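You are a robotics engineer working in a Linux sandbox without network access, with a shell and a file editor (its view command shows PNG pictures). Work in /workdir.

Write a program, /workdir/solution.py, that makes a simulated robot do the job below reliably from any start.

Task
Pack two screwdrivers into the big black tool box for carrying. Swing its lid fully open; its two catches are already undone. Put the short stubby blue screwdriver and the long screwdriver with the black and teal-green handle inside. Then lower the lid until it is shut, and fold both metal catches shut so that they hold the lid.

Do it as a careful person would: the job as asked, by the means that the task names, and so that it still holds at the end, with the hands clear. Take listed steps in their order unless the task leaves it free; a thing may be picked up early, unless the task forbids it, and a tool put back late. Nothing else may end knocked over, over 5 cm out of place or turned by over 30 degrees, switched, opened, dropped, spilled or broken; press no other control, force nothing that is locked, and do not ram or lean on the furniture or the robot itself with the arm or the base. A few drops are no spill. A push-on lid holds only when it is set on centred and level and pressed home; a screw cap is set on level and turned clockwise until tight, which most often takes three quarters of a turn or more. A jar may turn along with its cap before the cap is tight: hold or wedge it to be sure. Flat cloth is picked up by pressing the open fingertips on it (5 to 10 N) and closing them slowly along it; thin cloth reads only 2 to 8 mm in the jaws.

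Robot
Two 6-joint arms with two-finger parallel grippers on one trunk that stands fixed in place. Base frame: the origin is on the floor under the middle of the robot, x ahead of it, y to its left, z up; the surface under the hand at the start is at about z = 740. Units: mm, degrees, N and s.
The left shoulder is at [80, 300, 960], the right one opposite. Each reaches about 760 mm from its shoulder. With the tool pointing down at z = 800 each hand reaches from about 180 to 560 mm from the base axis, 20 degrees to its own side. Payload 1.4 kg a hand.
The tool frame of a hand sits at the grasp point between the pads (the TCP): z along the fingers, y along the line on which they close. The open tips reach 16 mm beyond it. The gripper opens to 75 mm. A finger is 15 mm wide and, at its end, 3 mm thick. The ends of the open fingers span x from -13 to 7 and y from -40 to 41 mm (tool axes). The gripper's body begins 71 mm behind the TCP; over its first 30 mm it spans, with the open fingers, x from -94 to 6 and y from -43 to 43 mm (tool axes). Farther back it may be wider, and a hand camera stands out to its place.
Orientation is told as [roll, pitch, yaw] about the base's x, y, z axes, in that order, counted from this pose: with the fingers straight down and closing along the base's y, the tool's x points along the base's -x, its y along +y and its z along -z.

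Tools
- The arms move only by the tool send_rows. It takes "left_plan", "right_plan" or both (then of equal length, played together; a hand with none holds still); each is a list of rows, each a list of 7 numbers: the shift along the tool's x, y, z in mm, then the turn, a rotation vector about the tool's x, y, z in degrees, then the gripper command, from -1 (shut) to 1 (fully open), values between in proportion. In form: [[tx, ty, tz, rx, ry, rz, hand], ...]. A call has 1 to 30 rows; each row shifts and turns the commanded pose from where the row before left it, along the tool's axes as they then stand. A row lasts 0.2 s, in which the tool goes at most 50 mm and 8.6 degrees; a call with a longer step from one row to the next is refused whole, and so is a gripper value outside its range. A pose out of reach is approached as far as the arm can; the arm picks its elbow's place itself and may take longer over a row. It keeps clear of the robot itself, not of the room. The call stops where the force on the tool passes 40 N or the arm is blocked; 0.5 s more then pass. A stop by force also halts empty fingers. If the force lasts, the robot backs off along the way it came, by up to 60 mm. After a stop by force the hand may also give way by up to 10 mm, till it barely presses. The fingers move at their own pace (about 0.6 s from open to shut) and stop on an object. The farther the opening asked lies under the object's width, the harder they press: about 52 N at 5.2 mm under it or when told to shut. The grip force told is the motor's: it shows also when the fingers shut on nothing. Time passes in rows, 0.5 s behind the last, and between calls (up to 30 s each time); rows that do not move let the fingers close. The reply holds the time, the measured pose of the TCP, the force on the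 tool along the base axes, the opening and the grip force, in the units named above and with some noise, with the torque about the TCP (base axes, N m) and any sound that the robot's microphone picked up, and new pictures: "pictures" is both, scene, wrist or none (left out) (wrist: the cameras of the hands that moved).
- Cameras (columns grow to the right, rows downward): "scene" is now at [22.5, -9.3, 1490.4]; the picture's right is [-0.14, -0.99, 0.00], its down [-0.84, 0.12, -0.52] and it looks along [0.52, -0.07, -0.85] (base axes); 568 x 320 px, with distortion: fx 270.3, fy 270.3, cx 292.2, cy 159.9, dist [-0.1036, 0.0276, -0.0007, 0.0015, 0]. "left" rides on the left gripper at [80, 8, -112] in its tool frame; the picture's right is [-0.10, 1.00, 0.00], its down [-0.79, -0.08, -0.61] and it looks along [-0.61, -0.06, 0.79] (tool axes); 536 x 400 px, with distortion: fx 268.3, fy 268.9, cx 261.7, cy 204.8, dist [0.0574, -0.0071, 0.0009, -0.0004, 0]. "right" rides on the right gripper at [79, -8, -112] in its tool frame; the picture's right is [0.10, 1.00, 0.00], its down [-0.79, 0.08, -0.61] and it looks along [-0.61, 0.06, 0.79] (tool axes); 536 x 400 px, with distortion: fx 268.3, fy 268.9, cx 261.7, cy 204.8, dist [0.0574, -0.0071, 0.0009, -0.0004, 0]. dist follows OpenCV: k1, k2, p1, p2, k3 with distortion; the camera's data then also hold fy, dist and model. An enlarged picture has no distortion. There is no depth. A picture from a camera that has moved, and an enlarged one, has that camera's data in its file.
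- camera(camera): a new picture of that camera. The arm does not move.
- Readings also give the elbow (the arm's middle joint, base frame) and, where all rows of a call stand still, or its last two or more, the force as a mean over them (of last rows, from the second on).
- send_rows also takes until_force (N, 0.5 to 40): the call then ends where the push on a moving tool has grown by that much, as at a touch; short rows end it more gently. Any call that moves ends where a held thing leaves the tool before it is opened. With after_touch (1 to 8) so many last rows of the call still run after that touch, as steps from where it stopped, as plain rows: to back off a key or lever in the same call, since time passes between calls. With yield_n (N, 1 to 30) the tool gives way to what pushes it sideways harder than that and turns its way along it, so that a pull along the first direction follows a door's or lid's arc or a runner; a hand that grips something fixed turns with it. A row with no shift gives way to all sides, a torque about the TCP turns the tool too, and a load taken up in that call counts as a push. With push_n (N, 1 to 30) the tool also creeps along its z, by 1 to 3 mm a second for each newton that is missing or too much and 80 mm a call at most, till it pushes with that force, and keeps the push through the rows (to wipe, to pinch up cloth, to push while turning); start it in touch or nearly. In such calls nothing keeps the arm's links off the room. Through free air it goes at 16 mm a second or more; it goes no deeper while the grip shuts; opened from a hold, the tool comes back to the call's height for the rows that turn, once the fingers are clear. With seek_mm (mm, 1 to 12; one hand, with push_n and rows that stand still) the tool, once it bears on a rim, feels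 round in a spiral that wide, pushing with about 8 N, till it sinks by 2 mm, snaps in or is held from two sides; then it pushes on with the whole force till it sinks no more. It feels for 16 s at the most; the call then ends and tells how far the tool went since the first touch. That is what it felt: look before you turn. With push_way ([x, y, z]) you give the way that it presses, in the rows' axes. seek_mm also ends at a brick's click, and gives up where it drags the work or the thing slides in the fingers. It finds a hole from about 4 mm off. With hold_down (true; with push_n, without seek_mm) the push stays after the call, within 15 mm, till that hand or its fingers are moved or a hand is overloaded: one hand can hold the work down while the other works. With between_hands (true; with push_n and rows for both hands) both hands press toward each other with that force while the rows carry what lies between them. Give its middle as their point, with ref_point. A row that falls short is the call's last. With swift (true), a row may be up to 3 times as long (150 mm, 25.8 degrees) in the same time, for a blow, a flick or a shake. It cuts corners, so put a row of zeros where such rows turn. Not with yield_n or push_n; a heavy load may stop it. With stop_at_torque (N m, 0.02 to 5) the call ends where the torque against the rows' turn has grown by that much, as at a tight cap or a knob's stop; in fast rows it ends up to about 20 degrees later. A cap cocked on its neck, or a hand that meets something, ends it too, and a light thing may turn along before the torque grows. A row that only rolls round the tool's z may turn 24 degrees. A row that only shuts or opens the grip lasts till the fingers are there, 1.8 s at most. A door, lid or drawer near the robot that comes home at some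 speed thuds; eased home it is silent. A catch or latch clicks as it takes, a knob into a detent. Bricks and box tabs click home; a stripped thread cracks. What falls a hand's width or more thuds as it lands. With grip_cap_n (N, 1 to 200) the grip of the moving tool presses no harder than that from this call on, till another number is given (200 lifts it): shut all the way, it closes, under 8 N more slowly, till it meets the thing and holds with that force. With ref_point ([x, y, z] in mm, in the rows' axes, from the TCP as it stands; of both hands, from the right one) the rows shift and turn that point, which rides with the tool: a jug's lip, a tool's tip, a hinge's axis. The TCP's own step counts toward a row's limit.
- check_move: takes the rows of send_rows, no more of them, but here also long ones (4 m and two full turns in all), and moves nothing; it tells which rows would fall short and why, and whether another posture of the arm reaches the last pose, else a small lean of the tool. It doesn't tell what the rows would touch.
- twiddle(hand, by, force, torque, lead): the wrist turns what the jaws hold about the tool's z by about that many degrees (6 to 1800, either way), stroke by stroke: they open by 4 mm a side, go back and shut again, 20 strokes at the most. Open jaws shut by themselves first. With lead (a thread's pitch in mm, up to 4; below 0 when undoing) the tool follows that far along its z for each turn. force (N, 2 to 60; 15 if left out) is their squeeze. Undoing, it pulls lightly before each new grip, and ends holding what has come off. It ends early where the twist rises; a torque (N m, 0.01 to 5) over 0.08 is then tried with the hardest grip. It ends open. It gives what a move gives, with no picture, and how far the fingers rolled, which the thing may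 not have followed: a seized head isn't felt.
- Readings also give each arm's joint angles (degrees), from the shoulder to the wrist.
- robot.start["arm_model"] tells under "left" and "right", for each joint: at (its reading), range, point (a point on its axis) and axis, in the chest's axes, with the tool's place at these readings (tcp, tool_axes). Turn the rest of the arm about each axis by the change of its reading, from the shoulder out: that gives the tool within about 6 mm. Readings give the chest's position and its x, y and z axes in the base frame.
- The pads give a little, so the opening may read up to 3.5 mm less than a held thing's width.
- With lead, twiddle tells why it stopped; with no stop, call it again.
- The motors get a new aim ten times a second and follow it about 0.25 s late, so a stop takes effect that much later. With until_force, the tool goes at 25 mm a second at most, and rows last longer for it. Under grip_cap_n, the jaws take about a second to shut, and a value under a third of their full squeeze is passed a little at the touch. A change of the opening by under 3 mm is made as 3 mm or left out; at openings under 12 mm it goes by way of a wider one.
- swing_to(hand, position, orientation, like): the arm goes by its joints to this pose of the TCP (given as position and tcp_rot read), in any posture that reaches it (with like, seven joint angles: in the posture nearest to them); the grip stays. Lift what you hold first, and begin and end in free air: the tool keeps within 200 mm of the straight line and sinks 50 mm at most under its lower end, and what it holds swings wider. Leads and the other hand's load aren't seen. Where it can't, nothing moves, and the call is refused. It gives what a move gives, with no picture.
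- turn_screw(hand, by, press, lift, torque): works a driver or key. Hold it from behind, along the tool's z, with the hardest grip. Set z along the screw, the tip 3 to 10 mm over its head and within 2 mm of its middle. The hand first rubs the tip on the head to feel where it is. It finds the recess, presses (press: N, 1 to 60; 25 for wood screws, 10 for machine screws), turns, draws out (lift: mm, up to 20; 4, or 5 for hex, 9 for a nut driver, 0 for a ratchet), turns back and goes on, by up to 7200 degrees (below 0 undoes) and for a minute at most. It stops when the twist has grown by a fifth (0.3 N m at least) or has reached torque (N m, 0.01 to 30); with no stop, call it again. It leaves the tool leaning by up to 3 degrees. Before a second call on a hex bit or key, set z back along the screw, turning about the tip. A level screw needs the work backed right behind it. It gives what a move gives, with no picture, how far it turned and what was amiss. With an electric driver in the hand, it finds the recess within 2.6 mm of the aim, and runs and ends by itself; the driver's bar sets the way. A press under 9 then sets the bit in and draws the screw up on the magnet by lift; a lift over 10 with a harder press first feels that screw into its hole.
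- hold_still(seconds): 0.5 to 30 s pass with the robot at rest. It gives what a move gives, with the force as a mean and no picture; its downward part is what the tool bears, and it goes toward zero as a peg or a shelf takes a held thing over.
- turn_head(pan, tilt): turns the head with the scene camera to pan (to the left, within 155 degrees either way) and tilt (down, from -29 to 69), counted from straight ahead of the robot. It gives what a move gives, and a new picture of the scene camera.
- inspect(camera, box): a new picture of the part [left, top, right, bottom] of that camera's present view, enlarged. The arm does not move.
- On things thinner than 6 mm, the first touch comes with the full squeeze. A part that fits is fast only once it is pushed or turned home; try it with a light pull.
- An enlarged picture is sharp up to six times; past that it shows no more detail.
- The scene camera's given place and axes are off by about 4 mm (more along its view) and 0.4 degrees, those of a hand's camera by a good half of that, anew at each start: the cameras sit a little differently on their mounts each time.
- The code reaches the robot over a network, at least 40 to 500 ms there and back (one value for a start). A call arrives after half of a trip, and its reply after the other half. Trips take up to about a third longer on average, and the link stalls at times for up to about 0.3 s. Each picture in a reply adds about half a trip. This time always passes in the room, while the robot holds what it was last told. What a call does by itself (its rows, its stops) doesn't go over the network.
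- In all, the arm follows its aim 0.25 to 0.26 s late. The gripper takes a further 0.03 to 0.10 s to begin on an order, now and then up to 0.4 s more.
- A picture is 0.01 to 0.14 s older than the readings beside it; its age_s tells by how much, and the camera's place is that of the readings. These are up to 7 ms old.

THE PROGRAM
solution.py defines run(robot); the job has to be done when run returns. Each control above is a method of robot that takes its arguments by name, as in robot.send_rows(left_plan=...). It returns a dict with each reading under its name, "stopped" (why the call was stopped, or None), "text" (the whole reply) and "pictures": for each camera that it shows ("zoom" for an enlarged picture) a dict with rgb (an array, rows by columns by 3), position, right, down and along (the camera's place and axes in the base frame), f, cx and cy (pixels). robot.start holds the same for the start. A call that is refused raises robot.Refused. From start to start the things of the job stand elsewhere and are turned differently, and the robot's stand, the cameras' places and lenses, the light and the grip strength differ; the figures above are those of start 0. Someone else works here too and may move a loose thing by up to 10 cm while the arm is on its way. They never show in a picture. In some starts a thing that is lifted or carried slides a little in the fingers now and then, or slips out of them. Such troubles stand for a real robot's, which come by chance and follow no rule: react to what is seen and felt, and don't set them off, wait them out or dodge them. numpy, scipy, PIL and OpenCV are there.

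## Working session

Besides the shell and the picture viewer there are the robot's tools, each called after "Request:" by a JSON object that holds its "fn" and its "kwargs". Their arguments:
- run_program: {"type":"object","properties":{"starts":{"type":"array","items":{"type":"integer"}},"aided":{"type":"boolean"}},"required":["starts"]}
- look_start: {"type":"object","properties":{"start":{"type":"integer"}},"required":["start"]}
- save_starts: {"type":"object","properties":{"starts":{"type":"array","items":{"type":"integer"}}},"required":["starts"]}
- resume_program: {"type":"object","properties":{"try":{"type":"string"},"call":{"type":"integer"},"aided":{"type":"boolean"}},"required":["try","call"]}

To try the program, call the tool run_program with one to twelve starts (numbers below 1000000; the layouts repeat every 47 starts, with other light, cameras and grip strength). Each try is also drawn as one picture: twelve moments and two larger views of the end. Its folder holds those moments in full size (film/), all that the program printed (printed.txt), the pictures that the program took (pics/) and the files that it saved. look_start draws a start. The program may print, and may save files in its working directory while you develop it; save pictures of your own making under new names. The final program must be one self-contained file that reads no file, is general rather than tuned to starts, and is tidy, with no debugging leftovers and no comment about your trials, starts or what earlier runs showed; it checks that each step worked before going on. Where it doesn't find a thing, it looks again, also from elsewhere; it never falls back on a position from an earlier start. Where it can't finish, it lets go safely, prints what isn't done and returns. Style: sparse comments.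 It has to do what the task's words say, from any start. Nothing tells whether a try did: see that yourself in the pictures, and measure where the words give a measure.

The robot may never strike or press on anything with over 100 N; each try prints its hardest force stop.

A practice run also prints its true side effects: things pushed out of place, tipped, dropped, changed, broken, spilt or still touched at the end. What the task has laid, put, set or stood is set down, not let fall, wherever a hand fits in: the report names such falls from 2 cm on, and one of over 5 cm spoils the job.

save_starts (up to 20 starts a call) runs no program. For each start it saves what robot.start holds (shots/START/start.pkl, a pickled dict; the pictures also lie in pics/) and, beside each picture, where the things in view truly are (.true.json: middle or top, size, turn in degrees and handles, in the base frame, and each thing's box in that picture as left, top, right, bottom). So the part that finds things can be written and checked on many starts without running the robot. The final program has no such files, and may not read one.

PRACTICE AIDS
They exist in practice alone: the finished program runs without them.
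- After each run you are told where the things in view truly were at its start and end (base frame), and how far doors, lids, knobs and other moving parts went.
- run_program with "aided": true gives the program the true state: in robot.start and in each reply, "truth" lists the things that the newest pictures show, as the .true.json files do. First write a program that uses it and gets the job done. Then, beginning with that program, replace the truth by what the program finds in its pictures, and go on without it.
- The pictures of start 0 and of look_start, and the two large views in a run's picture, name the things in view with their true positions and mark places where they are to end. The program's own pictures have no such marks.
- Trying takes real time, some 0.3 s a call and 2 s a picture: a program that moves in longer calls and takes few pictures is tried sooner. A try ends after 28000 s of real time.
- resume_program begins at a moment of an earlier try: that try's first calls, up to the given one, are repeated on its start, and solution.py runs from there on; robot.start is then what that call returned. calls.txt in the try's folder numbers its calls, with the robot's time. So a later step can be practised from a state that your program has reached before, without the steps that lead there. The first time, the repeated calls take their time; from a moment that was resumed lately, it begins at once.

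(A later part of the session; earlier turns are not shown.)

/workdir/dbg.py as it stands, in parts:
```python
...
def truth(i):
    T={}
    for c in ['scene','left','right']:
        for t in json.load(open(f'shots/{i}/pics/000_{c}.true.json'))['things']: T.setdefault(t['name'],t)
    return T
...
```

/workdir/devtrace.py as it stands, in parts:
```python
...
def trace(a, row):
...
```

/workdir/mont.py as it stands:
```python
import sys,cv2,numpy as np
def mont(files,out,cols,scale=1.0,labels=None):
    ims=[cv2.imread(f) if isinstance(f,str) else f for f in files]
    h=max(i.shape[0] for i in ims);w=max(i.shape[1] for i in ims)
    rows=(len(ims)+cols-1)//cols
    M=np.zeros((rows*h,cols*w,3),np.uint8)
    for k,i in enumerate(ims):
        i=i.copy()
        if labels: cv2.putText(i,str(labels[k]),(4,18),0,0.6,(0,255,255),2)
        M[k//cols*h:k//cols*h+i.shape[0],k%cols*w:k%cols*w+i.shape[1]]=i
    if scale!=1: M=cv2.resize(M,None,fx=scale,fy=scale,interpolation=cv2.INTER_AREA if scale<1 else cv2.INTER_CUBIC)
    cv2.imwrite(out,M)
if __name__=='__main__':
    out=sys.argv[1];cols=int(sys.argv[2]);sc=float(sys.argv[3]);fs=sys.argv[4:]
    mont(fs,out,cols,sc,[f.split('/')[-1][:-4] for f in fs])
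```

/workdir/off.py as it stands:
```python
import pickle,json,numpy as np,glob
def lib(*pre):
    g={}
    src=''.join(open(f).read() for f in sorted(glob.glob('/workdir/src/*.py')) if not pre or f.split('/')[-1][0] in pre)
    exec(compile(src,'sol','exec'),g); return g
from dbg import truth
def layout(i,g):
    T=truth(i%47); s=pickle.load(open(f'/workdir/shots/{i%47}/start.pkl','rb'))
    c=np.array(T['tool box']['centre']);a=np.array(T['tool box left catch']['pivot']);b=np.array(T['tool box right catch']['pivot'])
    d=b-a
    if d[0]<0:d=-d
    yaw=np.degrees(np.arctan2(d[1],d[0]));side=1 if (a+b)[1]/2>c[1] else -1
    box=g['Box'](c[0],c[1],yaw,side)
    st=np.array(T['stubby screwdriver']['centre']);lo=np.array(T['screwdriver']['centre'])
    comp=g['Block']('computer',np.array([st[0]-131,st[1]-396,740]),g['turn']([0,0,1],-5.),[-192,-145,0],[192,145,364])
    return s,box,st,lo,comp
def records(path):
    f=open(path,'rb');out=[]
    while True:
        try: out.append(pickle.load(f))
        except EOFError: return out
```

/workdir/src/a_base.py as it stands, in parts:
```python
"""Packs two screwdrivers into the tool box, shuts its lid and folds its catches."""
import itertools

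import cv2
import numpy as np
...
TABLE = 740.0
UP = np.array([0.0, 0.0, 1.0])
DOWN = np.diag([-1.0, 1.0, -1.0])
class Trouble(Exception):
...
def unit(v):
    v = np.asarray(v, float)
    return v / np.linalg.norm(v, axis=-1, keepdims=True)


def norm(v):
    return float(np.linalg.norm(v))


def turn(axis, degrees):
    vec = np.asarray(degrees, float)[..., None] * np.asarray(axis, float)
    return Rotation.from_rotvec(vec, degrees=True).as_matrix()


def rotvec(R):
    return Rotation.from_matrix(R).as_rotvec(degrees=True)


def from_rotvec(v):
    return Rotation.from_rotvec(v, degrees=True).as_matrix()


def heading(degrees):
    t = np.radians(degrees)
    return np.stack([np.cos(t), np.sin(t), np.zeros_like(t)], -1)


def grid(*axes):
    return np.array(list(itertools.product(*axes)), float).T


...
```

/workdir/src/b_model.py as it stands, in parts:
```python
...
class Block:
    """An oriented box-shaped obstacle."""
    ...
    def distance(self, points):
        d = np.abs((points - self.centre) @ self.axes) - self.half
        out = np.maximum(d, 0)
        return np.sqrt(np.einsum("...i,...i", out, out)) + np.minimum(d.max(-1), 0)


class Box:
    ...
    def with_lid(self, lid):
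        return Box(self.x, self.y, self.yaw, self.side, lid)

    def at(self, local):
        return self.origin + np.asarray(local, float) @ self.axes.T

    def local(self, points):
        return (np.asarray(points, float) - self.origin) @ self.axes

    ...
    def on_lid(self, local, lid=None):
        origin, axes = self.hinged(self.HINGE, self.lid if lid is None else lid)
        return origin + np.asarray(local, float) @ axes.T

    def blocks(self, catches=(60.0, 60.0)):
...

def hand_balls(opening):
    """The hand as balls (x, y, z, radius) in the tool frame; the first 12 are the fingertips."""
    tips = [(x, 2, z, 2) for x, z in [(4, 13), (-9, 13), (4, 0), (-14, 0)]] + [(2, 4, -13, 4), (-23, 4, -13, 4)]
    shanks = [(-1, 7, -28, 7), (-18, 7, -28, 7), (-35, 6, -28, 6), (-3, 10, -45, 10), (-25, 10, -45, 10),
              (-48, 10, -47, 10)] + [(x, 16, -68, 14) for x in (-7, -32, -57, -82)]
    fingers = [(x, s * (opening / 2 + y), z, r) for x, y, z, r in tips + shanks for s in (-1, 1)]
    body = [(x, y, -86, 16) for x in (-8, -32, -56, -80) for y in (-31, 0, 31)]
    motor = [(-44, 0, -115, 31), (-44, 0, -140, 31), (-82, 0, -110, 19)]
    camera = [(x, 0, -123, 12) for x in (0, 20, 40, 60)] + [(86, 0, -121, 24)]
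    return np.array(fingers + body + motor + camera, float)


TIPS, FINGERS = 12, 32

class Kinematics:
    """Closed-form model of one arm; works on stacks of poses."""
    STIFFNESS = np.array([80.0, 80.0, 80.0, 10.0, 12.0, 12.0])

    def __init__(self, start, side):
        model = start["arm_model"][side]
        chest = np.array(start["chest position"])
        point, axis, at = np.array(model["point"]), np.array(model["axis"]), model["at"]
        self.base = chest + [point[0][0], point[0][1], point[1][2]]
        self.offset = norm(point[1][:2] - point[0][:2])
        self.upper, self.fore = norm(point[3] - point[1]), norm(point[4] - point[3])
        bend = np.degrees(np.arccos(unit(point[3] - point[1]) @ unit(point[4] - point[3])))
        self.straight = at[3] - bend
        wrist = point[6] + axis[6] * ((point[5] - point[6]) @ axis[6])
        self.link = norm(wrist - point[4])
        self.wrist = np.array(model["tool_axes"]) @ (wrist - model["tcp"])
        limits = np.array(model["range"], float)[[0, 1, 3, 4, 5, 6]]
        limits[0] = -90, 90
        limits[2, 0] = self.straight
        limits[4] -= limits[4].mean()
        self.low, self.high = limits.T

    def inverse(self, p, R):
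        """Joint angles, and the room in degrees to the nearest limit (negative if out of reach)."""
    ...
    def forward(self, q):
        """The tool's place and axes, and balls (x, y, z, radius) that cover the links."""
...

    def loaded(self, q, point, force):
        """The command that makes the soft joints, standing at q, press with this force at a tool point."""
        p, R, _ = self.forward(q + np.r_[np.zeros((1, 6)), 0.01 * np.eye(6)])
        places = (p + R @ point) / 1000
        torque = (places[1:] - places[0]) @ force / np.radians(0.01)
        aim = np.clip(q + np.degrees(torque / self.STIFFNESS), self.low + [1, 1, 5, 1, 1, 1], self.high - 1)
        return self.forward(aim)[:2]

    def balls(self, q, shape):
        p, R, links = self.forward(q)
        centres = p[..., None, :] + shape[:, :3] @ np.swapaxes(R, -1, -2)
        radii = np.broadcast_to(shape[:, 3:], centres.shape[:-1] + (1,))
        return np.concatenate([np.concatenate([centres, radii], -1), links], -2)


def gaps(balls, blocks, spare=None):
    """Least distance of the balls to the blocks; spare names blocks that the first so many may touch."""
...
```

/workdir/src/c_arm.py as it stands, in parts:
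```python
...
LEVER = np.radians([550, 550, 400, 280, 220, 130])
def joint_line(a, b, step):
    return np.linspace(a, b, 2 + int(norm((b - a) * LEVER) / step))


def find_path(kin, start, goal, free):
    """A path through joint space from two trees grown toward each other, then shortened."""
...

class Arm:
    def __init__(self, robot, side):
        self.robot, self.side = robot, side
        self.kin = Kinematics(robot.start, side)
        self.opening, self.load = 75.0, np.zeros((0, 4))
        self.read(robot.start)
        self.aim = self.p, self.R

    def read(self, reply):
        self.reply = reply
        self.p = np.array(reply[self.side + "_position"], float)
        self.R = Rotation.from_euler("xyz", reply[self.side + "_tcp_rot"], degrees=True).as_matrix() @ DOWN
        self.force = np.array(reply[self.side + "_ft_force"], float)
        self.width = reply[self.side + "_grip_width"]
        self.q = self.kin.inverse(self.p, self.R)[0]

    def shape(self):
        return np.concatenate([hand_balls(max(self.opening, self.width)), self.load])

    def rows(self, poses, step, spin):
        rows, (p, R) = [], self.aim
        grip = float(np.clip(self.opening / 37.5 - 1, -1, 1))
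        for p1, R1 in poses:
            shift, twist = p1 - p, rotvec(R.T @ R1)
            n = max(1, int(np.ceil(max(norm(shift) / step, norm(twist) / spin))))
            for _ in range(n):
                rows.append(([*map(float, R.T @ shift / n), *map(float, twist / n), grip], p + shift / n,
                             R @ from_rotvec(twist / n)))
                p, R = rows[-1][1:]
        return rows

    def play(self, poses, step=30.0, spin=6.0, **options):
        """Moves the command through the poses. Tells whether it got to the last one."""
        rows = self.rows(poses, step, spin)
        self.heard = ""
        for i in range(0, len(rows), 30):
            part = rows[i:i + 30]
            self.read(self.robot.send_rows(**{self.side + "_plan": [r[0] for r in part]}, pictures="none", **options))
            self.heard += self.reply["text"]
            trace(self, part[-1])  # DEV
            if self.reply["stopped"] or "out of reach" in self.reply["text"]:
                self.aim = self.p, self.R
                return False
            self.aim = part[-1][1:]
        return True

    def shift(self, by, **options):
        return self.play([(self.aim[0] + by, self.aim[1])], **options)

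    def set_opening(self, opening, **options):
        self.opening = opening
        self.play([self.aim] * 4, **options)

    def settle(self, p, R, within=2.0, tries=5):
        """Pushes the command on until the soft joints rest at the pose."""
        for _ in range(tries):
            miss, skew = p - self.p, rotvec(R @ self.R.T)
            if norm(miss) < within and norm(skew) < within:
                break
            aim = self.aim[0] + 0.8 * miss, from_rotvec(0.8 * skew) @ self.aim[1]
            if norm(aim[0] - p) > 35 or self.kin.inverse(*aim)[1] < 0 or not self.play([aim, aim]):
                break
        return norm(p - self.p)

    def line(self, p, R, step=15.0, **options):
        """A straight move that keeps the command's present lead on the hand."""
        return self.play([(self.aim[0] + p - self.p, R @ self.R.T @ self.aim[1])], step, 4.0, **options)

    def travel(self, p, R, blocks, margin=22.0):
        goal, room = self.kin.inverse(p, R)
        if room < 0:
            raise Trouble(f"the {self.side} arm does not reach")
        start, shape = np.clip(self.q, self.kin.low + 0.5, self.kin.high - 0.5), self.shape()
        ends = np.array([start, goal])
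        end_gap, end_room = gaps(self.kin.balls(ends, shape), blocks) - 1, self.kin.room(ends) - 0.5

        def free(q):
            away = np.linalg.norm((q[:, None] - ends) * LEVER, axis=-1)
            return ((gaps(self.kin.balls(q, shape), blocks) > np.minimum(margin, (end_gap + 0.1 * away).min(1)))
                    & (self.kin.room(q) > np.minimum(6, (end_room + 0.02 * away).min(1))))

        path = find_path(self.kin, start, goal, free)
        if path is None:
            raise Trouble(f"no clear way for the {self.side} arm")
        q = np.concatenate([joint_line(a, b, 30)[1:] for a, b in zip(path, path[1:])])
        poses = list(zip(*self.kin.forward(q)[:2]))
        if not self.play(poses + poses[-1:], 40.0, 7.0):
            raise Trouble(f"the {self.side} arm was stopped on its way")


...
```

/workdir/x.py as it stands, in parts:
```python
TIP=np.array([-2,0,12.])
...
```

View /workdir/v/m1.png

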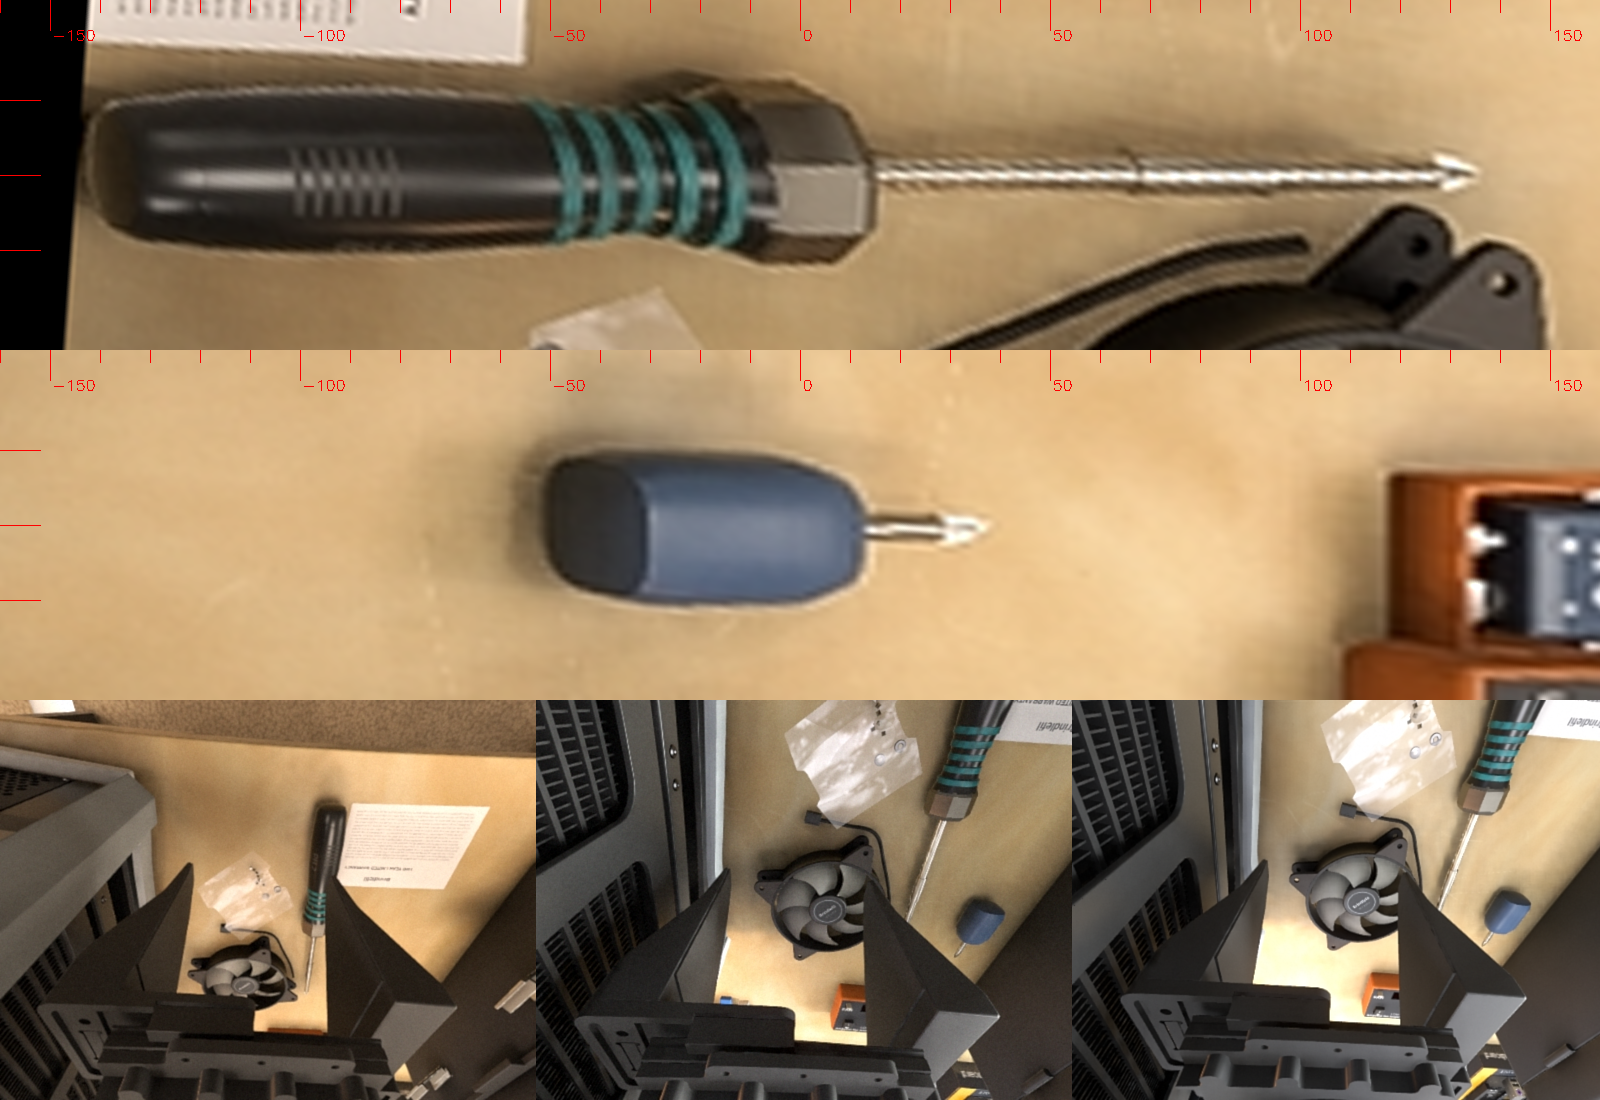

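```bash
cd /workdir; cat > t4.py <<'E'
from off import *
g=lib('a','b'); globals().update(g)
s=layout(0,g)[0]
K={k:Kinematics(s,k) for k in ('left','right')}
last={}
np.set_printoptions(linewidth=200,suppress=True)
for n,(side,p,R,r) in enumerate(records('runs/011_start0/data.pkl')[:34]):
    pm=np.array(r[side+'_position']);Rm=Rotation.from_euler('xyz',r[side+'_tcp_rot'],degrees=True).as_matrix()@DOWN
    q=K[side].inverse(pm,Rm)[0];qc=K[side].inverse(p,R)[0]
    d=q-last.get(side,q);last[side]=q
    print(side[0],'moved',np.round(d,1),'lead',np.round(qc-q,2),'xyz',np.round(p-pm,1))
E
python3 t4.py
```

```text
r moved [0. 0. 0. 0. 0. 0.] lead [-0.01 -0.02  0.03 -0.01 -0.1   0.09] xyz [-0.1 -0.3  0. ]
l moved [0. 0. 0. 0. 0. 0.] lead [-0.03  0.01  0.01 -0.02  0.   -0.03] xyz [ 0.  -0.2 -0.1]
r moved [ 21.8  19.  -34.7  -8.4  44.2 -56.7] lead [ 0.13  0.87 -0.85  0.06  0.39 -0.45] xyz [ 1.4  2.8 -2.5]
r moved [ 0.1  1.1 -1.6  0.4  0.2 -0.5] lead [ 0.14  0.43  0.06 -0.31  0.48 -0.31] xyz [-0.5  2.4 -3.1]
r moved [-0.   0.1  3.5 -6.7  2.1 -0.3] lead [ 0.14  0.81  1.45  1.02 -1.59 -0.04] xyz [ -7.4  -5.8 -19.2]
r moved [ 0.  -0.1  1.4 -3.3  1.1  0. ] lead [ 0.1   1.38  2.    1.95 -2.67 -0.06] xyz [-11.1 -10.6 -30.5]
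r moved [-0.  -0.3  1.8 -3.5  0.8  0.1] lead [ 0.12  2.25  2.02  3.14 -3.51 -0.13] xyz [-14.7 -14.1 -41.7]
r moved [-0.1 -0.2 -6.1 13.6 -3.  -0.1] lead [ 0.08  0.36  0.13 -0.46 -0.81  0.32] xyz [ 1.6 -0.7 -4.6]
l moved [ -3.1  16.9 -32.3  12.1 -49.5  85.3] lead [-0.22  0.68 -0.42  0.05 -0.32 -0.  ] xyz [ 0.5 -2.6 -2.8]
l moved [-0.2  0.2  0.1 -0.1 -0.  -0.1] lead [-0.23  1.   -0.83  0.24 -0.56  0.07] xyz [ 1.2 -3.3 -3.1]
l moved [-0.1  0.5  2.8 -5.2 -2.9 -0.1] lead [-0.17  0.99  1.25  0.12  2.29  0.14] xyz [ -6.    4.5 -17.7]
l moved [ 0.1 -0.1  1.5 -2.6 -2.1  0.2] lead [-0.24  1.58  1.7   0.33  4.44 -0.05] xyz [ -9.1   9.1 -28.5]
l moved [-0.1 -0.2  1.3 -2.9 -1.6 -0.2] lead [-0.11  2.3   2.23  0.89  6.04  0.13] xyz [-13.4  14.1 -40.1]
l moved [ 0.3 -0.5 -5.3 10.4  5.4 -0. ] lead [-0.19  0.78 -0.81  0.55  0.88  0.14] xyz [ 0.5  0.6 -4. ]
r moved [-10.3   0.5  19.1  -9.9   2.1 -14.1] lead [ 0.12  0.54  0.43 -0.22  0.47  0.27] xyz [-3.5  1.5 -5.6]
r moved [0.  0.6 0.3 0.2 0.5 0.2] lead [ 0.18  0.44  0.44 -0.61  0.3   0.23] xyz [-2.1  1.9 -4.8]
l moved [ 4.5  3.1  3.4 -1.2  1.4  7.8] lead [ 0.27  0.82  0.1   0.27 -0.54  0.07] xyz [-1.9  0.8 -5.7]
l moved [ 0.3  1.1 -0.1  0.8 -0.4  0.2] lead [ 0.21  0.44  0.24 -0.25 -0.55 -0.05] xyz [-0.3  0.3 -3.4]
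l moved [-2.6 -0.7  3.2 -6.2  0.1 -5.6] lead [-0.69 -0.65 -0.01  0.03 -0.84 -0.1 ] xyz [-0.6 -7.6  6.5]
r moved [ 2.7  0.  -0.8 -2.1 -0.2  3.8] lead [ 0.31  0.06 -0.27 -0.52 -0.64  0.47] xyz [2.3 1.8 0.3]
r moved [ 0.7 -0.2 -2.   2.2 -1.1  1.8] lead [ 0.78 -0.8  -0.54 -0.54  0.06  0.3 ] xyz [ 2.5  8.  10. ]
r moved [ 1.6 -0.4 -2.6  1.6 -0.5  2.1] lead [ 0.75 -0.64 -0.3  -1.06  0.08  0.41] xyz [2.5 8.  8.1]
r moved [ 2.  -0.  -1.6 -0.8 -0.4  2.4] lead [ 0.4  -0.09 -0.35 -0.76 -0.12  0.26] xyz [2.4 4.4 3.2]
r moved [ 0.   0.  -0.6  0.  -0.6 -0. ] lead [ 0.51 -0.26  0.09 -1.27  0.4   0.26] xyz [1.3 6.5 3.7]
r moved [ 0.1  0.  -0.2  0.5  0.   0.1] lead [ 0.87 -0.08 -0.01 -0.78  1.5  -0.05] xyz [-3.2 11.2  3.9]
l moved [-0.   0.   0.1  0.2 -0.   0.1] lead [-0.94 -0.02 -0.09 -0.19 -1.67 -0.13] xyz [ -0.9 -11.6   3.4]
r moved [ 0.2 -0.1  0.1  0.9  0.1 -0.2] lead [ 1.63 -0.09 -0.33 -1.97  2.86  0.16] xyz [-3.5 21.9  9. ]
l moved [-0.1 -0.   0.1  0.1 -0.1 -0.1] lead [-1.84  0.02 -0.2  -0.26 -3.24 -0.  ] xyz [ -2.2 -22.5   6.6]
r moved [ 0.2  0.  -0.1  0.3  0.1 -0.1] lead [ 2.46 -0.17 -0.45 -2.57  4.27  0.22] xyz [-7.2 32.1 13.2]
l moved [-0.1  0.  -0.4  0.2  0.   0.1] lead [-2.71 -0.02  0.18 -0.47 -4.93 -0.13] xyz [ -5.6 -33.4   8.3]
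r moved [ 0.3 -0.1  0.1  0.4 -0.3  0. ] lead [ 3.16 -0.18 -0.7  -3.32  6.05  0.2 ] xyz [-10.2  42.3  18.4]
l moved [-0.1  0.1  0.5 -0.  -0.1  0.1] lead [-3.56 -0.09 -0.33 -0.44 -6.49 -0.28] xyz [ -5.9 -43.6  14.2]
r moved [ 0.3 -0.  -0.1  1.2 -0.1 -0. ] lead [ 3.83 -0.23 -0.83 -4.84  7.64  0.24] xyz [-10.8  52.4  23.7]
l moved [-0.2 -0.  -0.3  0.3  0.1 -0.3] lead [-4.38 -0.05  0.01 -0.71 -8.26  0.04] xyz [ -9.  -53.9  16. ]
```

```bash
cd /workdir; df -h . | tail -1; python3 - <<'E'
s=open('src/a_base.py').read()
a=s.index('def grid(')
s=s[:a]+'''def posed(yaw, pitch, roll):
    """Frames whose x has this heading and climb, rolled about it."""
    return turn(UP, yaw) @ turn([0, -1, 0], pitch) @ turn([1, 0, 0], roll)


def straddle(yaw, tilt, lean):
    """Tool frames closing across a level line, tilted to point along it and leaned about it."""
    return posed(yaw, 0, lean) @ posed(0, tilt, 0) @ DOWN


def search(cost, *ranges, samples=3000, rounds=8):
    """The values within the ranges that cost least, and that cost. cost takes one array per range."""
    low, high = np.array(ranges, float).T
    rng = np.random.default_rng(0)
    values, best, least = low + (high - low) * rng.random((samples, len(low))), np.zeros((0, len(low))), []
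    for k in range(rounds):
        least = np.r_[least, cost(*values.T)]
        order = np.argsort(least)[:30 - 3 * k]
        best, least = np.r_[best, values][order], least[order]
        values = best[rng.integers(len(best), size=400)]
        values = np.clip(values + rng.normal(size=values.shape) * (high - low) * 0.12 * 0.65 ** k, low, high)
    return best[0], least[0]
'''
s=s.replace("import itertools\n\n","")
open('src/a_base.py','w').write(s)

s=open('src/b_model.py').read()
s=s.replace('''def hand_balls(opening):''','''class Driver:
    """A screwdriver. Its outline is (place along it from the middle of its handle, radius)."""

    def __init__(self, origin, axes):
        self.origin, self.axes = np.asarray(origin, float), axes
        self.yaw = np.degrees(np.arctan2(axes[1, 0], axes[0, 0]))

    @classmethod
    def balls(cls, origin, axes):
        place, radius = np.array(cls.OUTLINE, float).T
        centres = origin[..., None, :] + place[:, None] * axes[..., None, :, 0]
        return np.concatenate([centres, np.broadcast_to(radius[:, None], centres.shape[:-1] + (1,))], -1)

    def block(self, half):
        return Block("driver", self.origin, self.axes, [self.ENDS[0], -half, -half], [self.ENDS[1], half, half])


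class Stubby(Driver):
    NAME = "stubby screwdriver"
    ENDS, RADIUS = (-24.0, 24.0), 15.0
    OUTLINE = [(-11, 15), (0, 15), (11, 14), (35, 4), (53, 3)]
    GRASPS, SKEW, PITCH, TURN = (0.0,), 28.0, (-30.0, 40.0), 60.0


class Long(Driver):
    NAME = "long screwdriver"
    ENDS, RADIUS = (-67.0, 78.0), 16.0
    OUTLINE = [(-53, 15), (-30, 16), (0, 16), (30, 14), (63, 17), (105, 4), (140, 4), (175, 4), (204, 3)]
    GRASPS, SKEW, PITCH, TURN = (-36.0, 0.0), 4.0, (-5.0, 5.0), 40.0


def hand_balls(opening):''')
s=s.replace('''    STIFFNESS = np.array([80.0, 80.0, 80.0, 10.0, 12.0, 12.0])
''','''    STIFFNESS = np.array([80.0, 80.0, 80.0, 10.0, 12.0, 12.0])
    FRICTION = np.array([0.2, 0.7, 0.5, 0.3, 0.4, 0.3])
    DROOP = 9.0 * UP  # the hand hangs this much lower than its motors tell
''')
s=s.replace("self.base = chest + [point[0][0], point[0][1], point[1][2]]","self.base = chest + [point[0][0], point[0][1], point[1][2]] - self.DROOP")
a=s.index("    def loaded(");b=s.index("    def balls(self, q")
s=s[:a]+'''    def give(self, q, point, force):
        """How far the soft joints yield, standing at q, when a tool point presses with this force."""
        p, R, _ = self.forward(q[..., None, :] + np.r_[np.zeros((1, 6)), 0.01 * np.eye(6)])
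        places = (p + R @ point) / 1000
        torque = (places[..., 1:, :] - places[..., :1, :]) @ force / np.radians(0.01)
        return np.degrees(torque / self.STIFFNESS)

    def command(self, q):
        return self.forward(np.clip(q, self.low + [1, 1, 5, 1, 1, 1], self.high - 1))[:2]

'''+s[b:]
open('src/b_model.py','w').write(s)

s=open('src/c_arm.py').read()
a=s.index("class Arm:")
s=s[:a]+'''class Arm:
    def __init__(self, robot, side):
        self.robot, self.side = robot, side
        self.kin = Kinematics(robot.start, side)
        self.opening, self.load, self.clicks = 75.0, np.zeros((0, 4)), 0
        self.read(robot.start)
        self.aim = self.home = self.p, self.R

    def read(self, reply):
        self.reply = reply
        self.p = np.array(reply[self.side + "_position"], float) - self.kin.DROOP
        self.R = Rotation.from_euler("xyz", reply[self.side + "_tcp_rot"], degrees=True).as_matrix() @ DOWN
        self.width = reply[self.side + "_grip_width"]
        self.q = self.kin.inverse(self.p, self.R)[0]

    def shape(self):
        return np.concatenate([hand_balls(self.width), self.load])

    def rows(self, poses, step, spin):
        """Rows that take the command through the poses, each with the pose that it leads to."""
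        rows, (p, R) = [], self.aim
        grip = float(np.clip(self.opening / 37.5 - 1, -1, 1))
        for p1, R1 in poses:
            shift, twist = p1 - p, rotvec(R.T @ R1)
            n = max(1, int(np.ceil(max(norm(shift) / step, norm(twist) / spin))))
            for _ in range(n):
                row = [*map(float, R.T @ shift / n), *map(float, twist / n), grip]
                p, R = p + shift / n, R @ from_rotvec(twist / n)
                rows.append((row, (p, R)))
        return rows

    def took(self, rows, reply):
        """Notes where a call has left the hand and its command. Tells whether all rows ran."""
        self.read(reply)
        self.clicks += "click" in reply["text"]
        short = re.search(r"out of reach.*?row (\\d+)", reply["text"])
        if reply["stopped"]:
            self.aim = self.p, self.R
        elif short:
            done = min(int(short.group(1)) - 1, len(rows))
            self.aim = rows[done - 1][1] if done else self.aim
        else:
            self.aim = rows[-1][1]
        trace(self, rows[-1][1])  # DEV
        return not (reply["stopped"] or short)

    def play(self, poses, step=30.0, spin=6.0, **options):
        rows = self.rows(poses, step, spin)
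        for i in range(0, len(rows), 30):
            plan = {self.side + "_plan": [row for row, _ in rows[i:i + 30]]}
            if not self.took(rows[i:i + 30], self.robot.send_rows(**plan, pictures="none", **options)):
                return False
        return True

    def set_opening(self, opening, **options):
        self.opening = opening
        self.play([self.aim] * 5, **options)

    def follow(self, q, step, spin):
        """Goes through joint angles, each commanded a little beyond to make up for friction."""
        lead = self.kin.FRICTION * np.tanh((q - np.r_[[self.q], [self.q], q][:-2]) / 0.2)
        poses = list(zip(*self.kin.command(q + lead)))
        if not self.play(poses + poses[-1:], step, spin):
            raise Trouble(f"the {self.side} arm was stopped on its way")

    def glide(self, poses):
        """Goes through the poses, about one a row."""
        self.follow(self.kin.inverse(*map(np.array, zip(*poses)))[0], 30.0, 6.0)

    def line(self, p, R=None, step=12.0):
        twist = np.zeros(3) if R is None else rotvec(R @ self.R.T)
        n = 1 + int(max(norm(p - self.p) / step, norm(twist) / 4))
        self.glide([(self.p + (p - self.p) * t, from_rotvec(twist * t) @ self.R) for t in np.arange(1, n + 1) / n])

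    def settle(self, p, R, within=2.0, tries=3):
        """Pushes the command on until the soft joints rest at the pose."""
        goal, friction = self.kin.inverse(p, R)[0], self.kin.FRICTION
        for _ in range(tries):
            if norm(p - self.p) < within and norm(rotvec(R @ self.R.T)) < within:
                break
            miss, lead = goal - self.q, self.kin.inverse(*self.aim)[0] - self.q
            way = np.sign(miss)
            lead = np.where(np.abs(miss) > 0.12, way * np.clip(lead * way, friction, 3 * friction), lead)
            self.play([self.kin.command(goal + lead)] * 2)

    def travel(self, p, R, blocks, margin=22.0):
        goal, room = self.kin.inverse(p, R)
        if room < -2:
            raise Trouble(f"the {self.side} arm does not reach")
        start, shape = np.clip(self.q, self.kin.low + 0.5, self.kin.high - 0.5), self.shape()
        ends = np.array([start, goal])
        end_room = self.kin.room(ends) - 0.5
        end_gaps = [gaps(self.kin.balls(ends, shape), [block]) - 1 for block in blocks]

        def free(q):
            away = np.linalg.norm((q[:, None] - ends) * LEVER, axis=-1)
            balls = self.kin.balls(q, shape)
            good = self.kin.room(q) > np.minimum(6, (end_room + 0.02 * away).min(1))
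            for block, end_gap in zip(blocks, end_gaps):
                good &= gaps(balls, [block]) > np.minimum(margin, (end_gap + 0.05 * away).min(1))
            return good

        path = find_path(self.kin, start, goal, free)
        if path is None:
            raise Trouble(f"no clear way for the {self.side} arm")
        q = np.concatenate([np.r_[joint_line(a, b, 30)[1:], [b]] for a, b in zip(path, path[1:])])
        self.follow(q, 40.0, 7.0)


def play_together(arms, poses):
    """Moves both commands at once, each to one pose. Tells whether they got there."""
    rows = [arm.rows([pose], 12.0, 3.0) for arm, pose in zip(arms, poses)]
    count = max(map(len, rows)) + 1
    rows = [mine + [([0.0] * 6 + mine[-1][0][6:], mine[-1][1])] * (count - len(mine)) for mine in rows]
    plans = {arm.side + "_plan": [row for row, _ in mine] for arm, mine in zip(arms, rows)}
    reply = arms[0].robot.send_rows(**plans, pictures="none")
    return all([arm.took(mine, reply) for arm, mine in zip(arms, rows)])
'''
open('src/c_arm.py','w').write(s)
s=open('src/a_base.py').read()
s=s.replace("import cv2","import re\n\nimport cv2")
open('src/a_base.py','w').write(s)
E
cat > src/d_plan.py <<'E'


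# ---------------------------------------------------------------- choosing poses

def slab(height):
    return Block("table", np.zeros(3), np.eye(3), [150, -1000, 0], [1300, 1000, TABLE + height])


def shortfall(gap, want=20.0):
    return np.maximum(want - gap, 0) ** 2 / want


def strain(kin, poses, opening, blocks, spare=None):
    """A cost that grows as stacks of poses near the joints' limits or come close to the blocks."""
    solved = [kin.inverse(p, R) for p, R in poses]
    room = np.min([room for _, room in solved], 0)
    cost = shortfall(room, 10) + 10 * np.maximum(2 - room, 0) + 500.0 * (room < -5)
    near = room >= -5
    balls = kin.balls(np.array([q[near] for q, _ in solved]), hand_balls(opening))
    for name in sorted({block.name for block in blocks}):
        cost[near] += shortfall(gaps(balls, [block for block in blocks if block.name == name], spare).min(0))
    return cost


def lowest(R, balls):
    return (R[..., 2, :] @ balls[:, :3].T - balls[:, 3]).min(-1)


class BarGrip:
    """How a hand holds the lid's carrying bar all along the lid's swing."""
    OPENING, HOVER = 44.0, 45.0

    def __init__(self, kin, box, fixed):
        def cost(*values):
            place, _, first, last = self.values = values
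            total = 0.015 * np.abs(place) + 0.004 * first ** 2 + 0.004 * (last - box.OPEN) ** 2
            for lid in (0.0, 25.0, 50.0, 75.0, box.OPEN):
                p, R = self.pose(box, lid)
                at_rest = lid in (0, box.OPEN)
                poses = [(p, R), (p - self.HOVER * R[..., 2], R)][:1 + at_rest]
                total = total + strain(kin, poses, self.OPENING if at_rest else 14, box.with_lid(lid).blocks()
                                       + fixed + [slab(55)], {"bar": FINGERS, "lid": FINGERS})
            return total

        self.values, self.cost = search(cost, (-42, 30), (10, 58), (-20, 30), (55, 115), samples=1000, rounds=6)

    def pose(self, box, lid):
        place, tilt, first, last = self.values
        p = box.on_lid(np.stack(np.broadcast_arrays(place, 0.0, box.BAR + 1), -1), lid)
        return p, straddle(box.yaw, tilt, box.side * (first + (last - first) * lid / box.OPEN))


class Pick:
    """How a hand takes a lying screwdriver, and from where it comes."""
    OPENING, HOVER = 54.0, 65.0

    def __init__(self, kin, driver, tilt, grasp, blocks):
        self.tilt, self.grasp = tilt, grasp
        self.back = 180.0 * (np.cos(np.radians(driver.yaw - 15)) < -0.2)

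        def cost(*values):
            skew, lean, _ = self.values = values
            p, R, hover = self.pose(driver)
            return 0.008 * skew ** 2 + 0.015 * lean ** 2 + strain(
                kin, [(p, R), (hover, R)], self.OPENING, blocks + [slab(18)], {"table": FINGERS})

        self.values, self.cost = search(cost, (-driver.SKEW, driver.SKEW), (-25, 25), (0, 2), samples=400, rounds=4)

    def pose(self, driver):
        skew, lean, steep = self.values
        R = straddle(driver.yaw + self.back + skew, self.tilt, lean)
        rise = np.maximum(4 - driver.RADIUS - lowest(R, hand_balls(self.OPENING - 10)[:TIPS]), 4)
        p = driver.origin + self.grasp * driver.axes[:, 0] + np.multiply.outer(rise, UP)
        return p, R, p + self.HOVER * unit(np.multiply.outer(steep, UP) - R[..., 2])


class Put:
    """How a held screwdriver is laid on the box's floor. hold is the hand's pose in its frame."""
    OPENING = 42.0

    def __init__(self, kin, box, kind, hold, blocks):
        self.kind, self.hold = kind, hold
        back = 180.0 * (hold[1][0, 0] > 0)

        def cost(*values):
            self.values = values
            p, R, hover, (origin, axes) = self.pose(box)
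            poses = [(p + t * (hover - p), R) for t in (0, 0.3, 0.65, 1)]
            load = np.array([kind.balls(origin + q - p, axes) for q, _ in poses])
            fall = origin[:, 2] - (TABLE + box.FLOOR + kind.RADIUS)
            outside = np.maximum(np.abs(box.local(origin)[:, :2]) - [180, 80], 0).sum(1)
            return (strain(kin, poses, self.OPENING, blocks + [slab(-4)], {"table": FINGERS}) + 0.03 * fall ** 2
                    + shortfall(gaps(load, blocks).min(0)) + 0.001 * values[2] ** 2 + 20 * outside)

        self.values, self.cost = search(cost, (back - kind.TURN, back + kind.TURN), kind.PITCH, (-45, 45),
                                        (-175, 50), (-70, 70), (0, 70), samples=5000)

    def pose(self, box):
        yaw, pitch, roll, along, across, retreat = self.values
        axes = posed(box.yaw + yaw, pitch, roll)
        offset, R = axes @ self.hold[0], axes @ self.hold[1]
        low = np.minimum(lowest(axes, self.kind.balls(np.zeros(3), np.eye(3))),
                         offset[..., 2] + lowest(R, hand_balls(30)[:TIPS]))
        origin = box.at(np.stack([along, across, box.FLOOR - low], -1))
        hover = origin + offset + (box.RIM + 22) * UP - np.multiply.outer(retreat, box.along)
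        return origin + offset, R, hover, (origin, axes)


class Poke:
    """How shut fingertips bear on the box's front (facing 1) or back (facing -1) along a way."""
    FORCE = 16.0

    def __init__(self, kin, box, along, facing, way, blocks, spare):
        self.along, self.facing = along, facing

        def cost(azimuth, tilt, roll):
            self.R = R = posed(box.yaw - facing * box.side * azimuth, tilt, 0) @ DOWN @ turn(UP, roll)
            poses = [(self.place(box, *point), R) for point in way]
            q = kin.inverse(*poses[-1])[0]
            pressing = q + kin.give(q, TIP, -facing * self.FORCE * box.front)
            lead = np.linalg.norm(kin.forward(pressing)[0] - poses[-1][0], axis=-1)
            return (strain(kin, poses, 0, blocks, spare) + 0.25 * lead + shortfall(kin.room(pressing), 6)
                    + 4 * (1 - np.abs(R[:, 2, 0])))

        values, self.cost = search(cost, (0, 100), (10, 90), (-110, 110), samples=2000, rounds=6)
        cost(*values[:, None])
        self.R, self.values = self.R[0], values

    def place(self, box, across, height):
        """Where the hand stands when its foremost tip corner is this far out and its lowest this high."""
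        ends = hand_balls(0)[:4]
        out = (self.facing * box.front @ self.R @ ends[:, :3].T - ends[:, 3]).min(-1)
        along = self.along - self.R @ TIP @ box.along
        return box.at(np.stack([along, self.facing * (across - out), height - lowest(self.R, ends)], -1))
E
sed -i 's/^TIPS, FINGERS = 12, 32/TIPS, FINGERS = 12, 32\nTIP = np.array([-2.0, 0.0, 14.0])/' src/b_model.py
python3 - <<'E'
s=open('/workdir/off.py').read()
s=s.replace("    g={}\n","    g={'trace':lambda *a:None}\n")
open('/workdir/off.py','w').write(s)
E
cat > t5.py <<'E'
from off import *; import sys,time
g=lib('a','b','c','d'); globals().update(g)
def r(v): return np.round(v).astype(int).tolist()
for i in map(int,sys.argv[1:]):
    t0=time.time()
    s,box,st,lo,comp=layout(i,g);K={k:Kinematics(s,k) for k in ('left','right')}
    wall=Block('wall',np.zeros(3),np.eye(3),[250,-900,0],[1200,s['right_position'][1]-45,1130])
    hk=K['right' if box.side>0 else 'left'];ck=K['left' if box.side>0 else 'right']
    b=BarGrip(hk,box,[wall]);out=f"{i:2d} s{box.side:+d} bar {b.cost:.0f}{r(b.values)}"
    cg=min(gaps(hk.balls(hk.inverse(*b.pose(box,a))[0],hand_balls(40)),[comp]) for a in (0,50,80,105));out+=f" cg{cg:.0f}"
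    ob=box.with_lid(105);S=Stubby(st-[16,0,0],np.eye(3));L=Long(lo-70*heading(4),turn(UP,4))
    for d,o in ((S,[L.block(10)]),(L,[])):
        res=[]
        for tilt in (18,28,37,45):
            for gr in d.GRASPS:
                pk=Pick(K['right'],d,tilt,gr,ob.blocks()+[wall]+o)
                if pk.cost>200: continue
                p,R,_=pk.pose(d);put=Put(K['right'],ob,type(d),(d.axes.T@(p-d.origin),d.axes.T@R),ob.blocks()+[wall])
                res.append((pk.cost+put.cost,f"t{tilt} g{gr:.0f} pick {pk.cost:.0f}{r(pk.values)} put {put.cost:.0f}{r(put.values)}"))
        out+=' | '+(min(res)[1] if res else 'NONE')
    print(out,f'{time.time()-t0:.0f}s',flush=True)
E
(python3 t5.py 0 3 4 10 15 27 & python3 t5.py 2 16 24 32 46 17; wait)
```

```text
/dev/vda        252G  1.6G   80G   2% /Traceback (most recent call last):
Traceback (most recent call last):
  File "/workdir/t5.py", line 9, in <module>
    b=BarGrip(hk,box,[wall]);out=f"{i:2d} s{box.side:+d} bar {b.cost:.0f}{r(b.values)}"
  File "sol", line 484, in __init__
  File "/workdir/t5.py", line 9, in <module>
    b=BarGrip(hk,box,[wall]);out=f"{i:2d} s{box.side:+d} bar {b.cost:.0f}{r(b.values)}"
  File "sol", line 62, in search
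  File "sol", line 480, in cost
  File "sol", line 458, in strain
  File "sol", line 484, in __init__
  File "sol", line 262, in balls
  File "sol", line 62, in search
  File "sol", line 243, in forward
  File "sol", line 480, in cost
  File "sol", line 30, in turn
  File "sol", line 458, in strain
  File "scipy/spatial/transform/_rotation.pyx", line 1280, in scipy.spatial.transform._rotation.Rotation.from_rotvec
  File "sol", line 262, in balls
  File "sol", line 243, in forward
  File "sol", line 30, in turn
  File "scipy/spatial/transform/_rotation.pyx", line 1280, in scipy.spatial.transform._rotation.Rotation.from_rotvec
ValueError: Expected `rot_vec` to have shape (3,) or (N, 3), got (2, 476, 3)
ValueError: Expected `rot_vec` to have shape (3,) or (N, 3), got (2, 559, 3)
```

```bash
cd /workdir; python3 - <<'E'
s=open('src/a_base.py').read()
a=s.index('def turn(');b=s.index('def rotvec(')
s=s[:a]+'''def turn(axis, degrees):
    t, cross = np.radians(degrees)[..., None, None], np.cross(np.eye(3), axis)
    return np.eye(3) + np.sin(t) * cross + (1 - np.cos(t)) * (cross @ cross)


'''+s[b:]
open('src/a_base.py','w').write(s)
E
python3 -c "
from off import *
g=lib('a');print(g['turn']([0,0,1],30.),g['from_rotvec']([0,0,30]))"
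export OMP_NUM_THREADS=1 OPENBLAS_NUM_THREADS=1; (python3 t5.py 0 3 4 10 15 27 & python3 t5.py 2 16 24 32 46 17; wait)
```

```text
[[ 0.8660254 -0.5        0.       ]
 [ 0.5        0.8660254  0.       ]
 [ 0.         0.         1.       ]] [[ 0.8660254 -0.5        0.       ]
 [ 0.5        0.8660254  0.       ]
 [ 0.         0.         1.       ]]
 2 s-1 bar 8[29, 46, 0, 65] cg400 | t37 g0 pick 4[10, -6, 2] put 14[7, 5, 18, -11, 14, 42] | t37 g-36 pick 6[-4, -18, 1] put 16[9, -4, 32, -103, -1, 12] 17s
 0 s-1 bar 0[0, 48, 1, 99] cg424 | t37 g0 pick 0[0, 0, 1] put 1[-8, 10, 26, 8, -20, 22] | t28 g0 pick 0[0, 0, 0] put 3[-26, 0, 38, -10, -36, 25] 19s
 3 s+1 bar 17[-42, 49, 30, 86] cg58 | t18 g0 pick 4[-7, 16, 0] put 22[4, 25, -12, -120, -2, 44] | t37 g-36 pick 0[0, 0, 0] put 26[-1, 2, 7, -97, -16, 24] 16s
16 s+1 bar 4[-41, 48, 25, 99] cg17 | t18 g0 pick 5[-4, 18, 0] put 16[0, 9, -5, -137, 5, 26] | t37 g-36 pick 0[0, 0, 0] put 18[4, -5, 8, -101, -8, 13] 18s
 4 s+1 bar 15[-42, 46, 9, 55] cg65 | t37 g0 pick 22[5, 25, 0] put 8[-20, -22, -3, -139, 45, 19] | t28 g-36 pick 0[0, 0, 0] put 11[0, -3, 3, -108, -19, 0] 19s
24 s+1 bar 118[-42, 49, 10, 55] cg81 | t28 g0 pick 16[-14, 25, 0] put 1[-16, 14, -22, -18, -22, 1] | t37 g0 pick 2[-4, -11, 1] put 1[26, 1, -13, -11, -18, 10] 24s
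10 s+1 bar 165[-42, 48, 21, 55] cg44 | t18 g0 pick 99[-23, 24, 0] put 13[20, 3, -18, -138, -20, 19] | t37 g-36 pick 5[-4, -17, 0] put 12[5, -4, 25, -101, -11, 13] 15s
32 s+1 bar 3[-33, 47, 19, 90] cg33 | t18 g0 pick 12[-13, 25, 0] put 20[8, 10, -12, -136, 24, 21] | t37 g-36 pick 0[0, 0, 0] put 25[0, 0, 14, -99, 21, 8] 17s
15 s+1 bar 3[-8, 48, -1, 86] cg59 | t37 g0 pick 4[2, 16, 0] put 8[-3, -19, -7, -150, 44, 1] | t28 g-36 pick 1[-3, -4, 1] put 11[-2, -5, 13, -107, 45, 0] 21s
46 s+1 bar 61[30, 48, 8, 55] cg50 | t18 g0 pick 22[-7, 25, 0] put 1[-18, 15, -17, -9, 2, 0] | t28 g0 pick 0[0, 0, 0] put 0[24, 3, -16, -14, -12, 14] 24s
27 s+1 bar 13[-22, 46, 7, 55] cg17 | t45 g0 pick 52[13, 25, 0] put 4[12, 14, -42, -10, -7, 5] | t37 g0 pick 0[0, 0, 0] put 5[26, 4, -33, -11, -19, 25] 22s
17 s+1 bar 78[-42, 49, 6, 55] cg88 | t28 g0 pick 20[-17, 25, 0] put 3[-6, -21, -5, -139, 44, 18] | t37 g0 pick 2[-4, -11, 0] put 4[26, -1, -28, -11, -32, 8] 21s
```

```bash
cd /workdir; cat > t6.py <<'E'
from off import *; import sys,time
g=lib('a','b','c','d'); globals().update(g)
def r(v): return np.round(v).astype(int).tolist()
def why(kin,p,R,op,blocks,spare):
    q,room=kin.inverse(p,R);B=kin.balls(q,hand_balls(op));o=f"q{r(q)} room {room:.0f}"
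    for b in blocks:
        k=spare.get(b.name,0);d=b.distance(B[k:,:3])-B[k:,3]
        if d.min()<14: o+=f" {b.name}:{d.min():.0f}#{d.argmin()+k}"
    return o
if __name__=='__main__':
  for i in map(int,sys.argv[1:]):
    s,box,st,lo,comp=layout(i,g);K={k:Kinematics(s,k) for k in ('left','right')}
    wall=Block('wall',np.zeros(3),np.eye(3),[250,-900,0],[1200,s['right_position'][1]-45,1130])
    hk=K['right' if box.side>0 else 'left']
    b=BarGrip(hk,box,[wall]);print(f"{i:2d} s{box.side:+d} {r([box.x,box.y,box.yaw])} st{st} bar {b.cost:.0f}{r(b.values)}")
    for a in (0,50,105):
        p,R=b.pose(box,a)
        for hv in (0,45)[:1+(a!=50)]: print('  ',a,hv,why(hk,p-hv*R[:,2],R,44,box.with_lid(a).blocks()+[wall,slab(55)],{'bar':FINGERS,'lid':FINGERS}))
  print(K['right'].low,K['right'].high)
E
python3 t6.py 10 24 46; python3 -c "
from dbg import truth
print([(i,)+tuple(int(v) for v in truth(i)['stubby screwdriver']['centre'][:2]) for i in range(47) if truth(i)['stubby screwdriver']['centre'][1]>-100])"
```

```text
10 s+1 [640, 95, -2] st[660. -90. 755.] bar 165[-42, 48, 21, 55]
   0 0 q[38, 65, 28, 38, -18, 42] room 9
   0 45 q[40, 51, 49, 32, -19, 43] room 21
   50 0 q[28, 37, 72, 13, -1, 46] room 35
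   105 0 q[12, 30, 102, -18, 20, 54] room 44 lid:13#51 wall:-25#62
   105 45 q[10, 21, 111, -18, 22, 53] room 38 wall:-33#61
24 s+1 [549, -2, -2] st[ 560. -190.  755.] bar 118[-42, 49, 10, 55]
   0 0 q[38, 29, 89, 16, -24, 35] room 45
   0 45 q[41, 21, 94, 20, -26, 37] room 44
   50 0 q[23, 11, 109, 5, 0, 39] room 40
   105 0 q[0, 11, 129, -25, 31, 48] room 27 lid:11#51 wall:-6#57
   105 45 q[-5, 2, 135, -20, 35, 46] room 24 wall:-24#57
46 s+1 [537, 35, 6] st[ 560. -140.  755.] bar 61[30, 48, 8, 55]
   0 0 q[37, 47, 60, 27, -17, 26] room 28
   0 45 q[38, 38, 69, 28, -19, 28] room 33
   50 0 q[22, 30, 81, 15, 7, 33] room 40
   105 0 q[3, 31, 99, -12, 36, 45] room 34 lid:13#51 wall:8#62
   105 45 q[-1, 23, 107, -10, 39, 43] room 31 wall:-11#57
[ -90.          -88.           13.75175788  -88.          -88.
 -118.        ] [ 90. 118. 175.  88.  88. 118.]
[(1, 610, -90), (2, 660, -90), (10, 660, -90), (16, 610, -90), (22, 560, -90), (26, 560, -90), (27, 610, -90), (32, 610, -90), (33, 560, -90), (34, 610, -90), (35, 610, -90), (37, 560, -90), (39, 560, -90), (45, 610, -90)]
```

```bash
cd /workdir; python3 -c "
from dbg import truth
import pickle,numpy as np
for i in range(47):
    s=pickle.load(open(f'shots/{i}/start.pkl','rb'));T=truth(i)
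    a=np.array(s['right_position']);b=np.array(s['left_position'])
    if abs(a-[398,-300,885]).max()>8 or abs(b-[398,300,885]).max()>8 or T['stubby screwdriver']['centre'][1]>-100: print(i,T['stubby screwdriver']['centre'][:2],a.round(),np.round(s['right_tcp_rot']),b.round(),s['chest position'])
"; python3 mont.py v/m1.png 3 1 shots/10/pics/000_scene.png shots/10/pics/000_right.png shots/26/pics/000_right.png shots/26/pics/000_scene.png shots/1/pics/000_scene.png shots/1/pics/000_right.png
```

```text
1 [610.0, -90.0] [ 496. -297.  877.] [ 0. -0.  0.] [397. 301. 885.] [-0.0, 0.0, 960.1]
2 [660.0, -90.0] [ 389. -223.  885.] [-0. -0.  0.] [399. 299. 886.] [0.1, 0.1, 959.9]
10 [660.0, -90.0] [ 388. -224.  885.] [-0. -0.  0.] [395. 298. 887.] [0.1, 0.2, 960.0]
16 [610.0, -90.0] [ 500. -297.  882.] [ 0. -1.  1.] [396. 299. 888.] [-0.0, -0.1, 960.1]
22 [560.0, -90.0] [ 389. -222.  886.] [ 0. -0.  0.] [396. 299. 887.] [0.1, -0.0, 960.0]
26 [560.0, -90.0] [ 388. -222.  876.] [ 0. -0.  0.] [394. 301. 892.] [0.2, 0.0, 959.9]
27 [610.0, -90.0] [ 499. -297.  878.] [ 0. -1.  0.] [398. 303. 885.] [-0.1, 0.0, 959.9]
32 [610.0, -90.0] [ 499. -297.  878.] [ 0. -1.  0.] [399. 300. 885.] [0.1, -0.1, 960.0]
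33 [560.0, -90.0] [ 389. -222.  876.] [ 0. -0.  0.] [397. 302. 884.] [-0.0, -0.0, 960.0]
34 [610.0, -90.0] [ 499. -298.  876.] [ 0. -1.  1.] [400. 302. 884.] [-0.1, -0.0, 959.8]
35 [610.0, -90.0] [ 498. -299.  877.] [-0. -0.  0.] [394. 301. 892.] [-0.2, 0.1, 960.0]
37 [560.0, -90.0] [ 390. -221.  886.] [ 0. -0. -0.] [396. 299. 889.] [0.0, -0.1, 960.3]
39 [560.0, -90.0] [ 389. -221.  876.] [ 0. -0.  0.] [393. 299. 890.] [0.2, 0.0, 959.9]
45 [610.0, -90.0] [ 500. -297.  882.] [ 0. -1.  0.] [398. 302. 885.] [-0.1, -0.0, 959.8]
```

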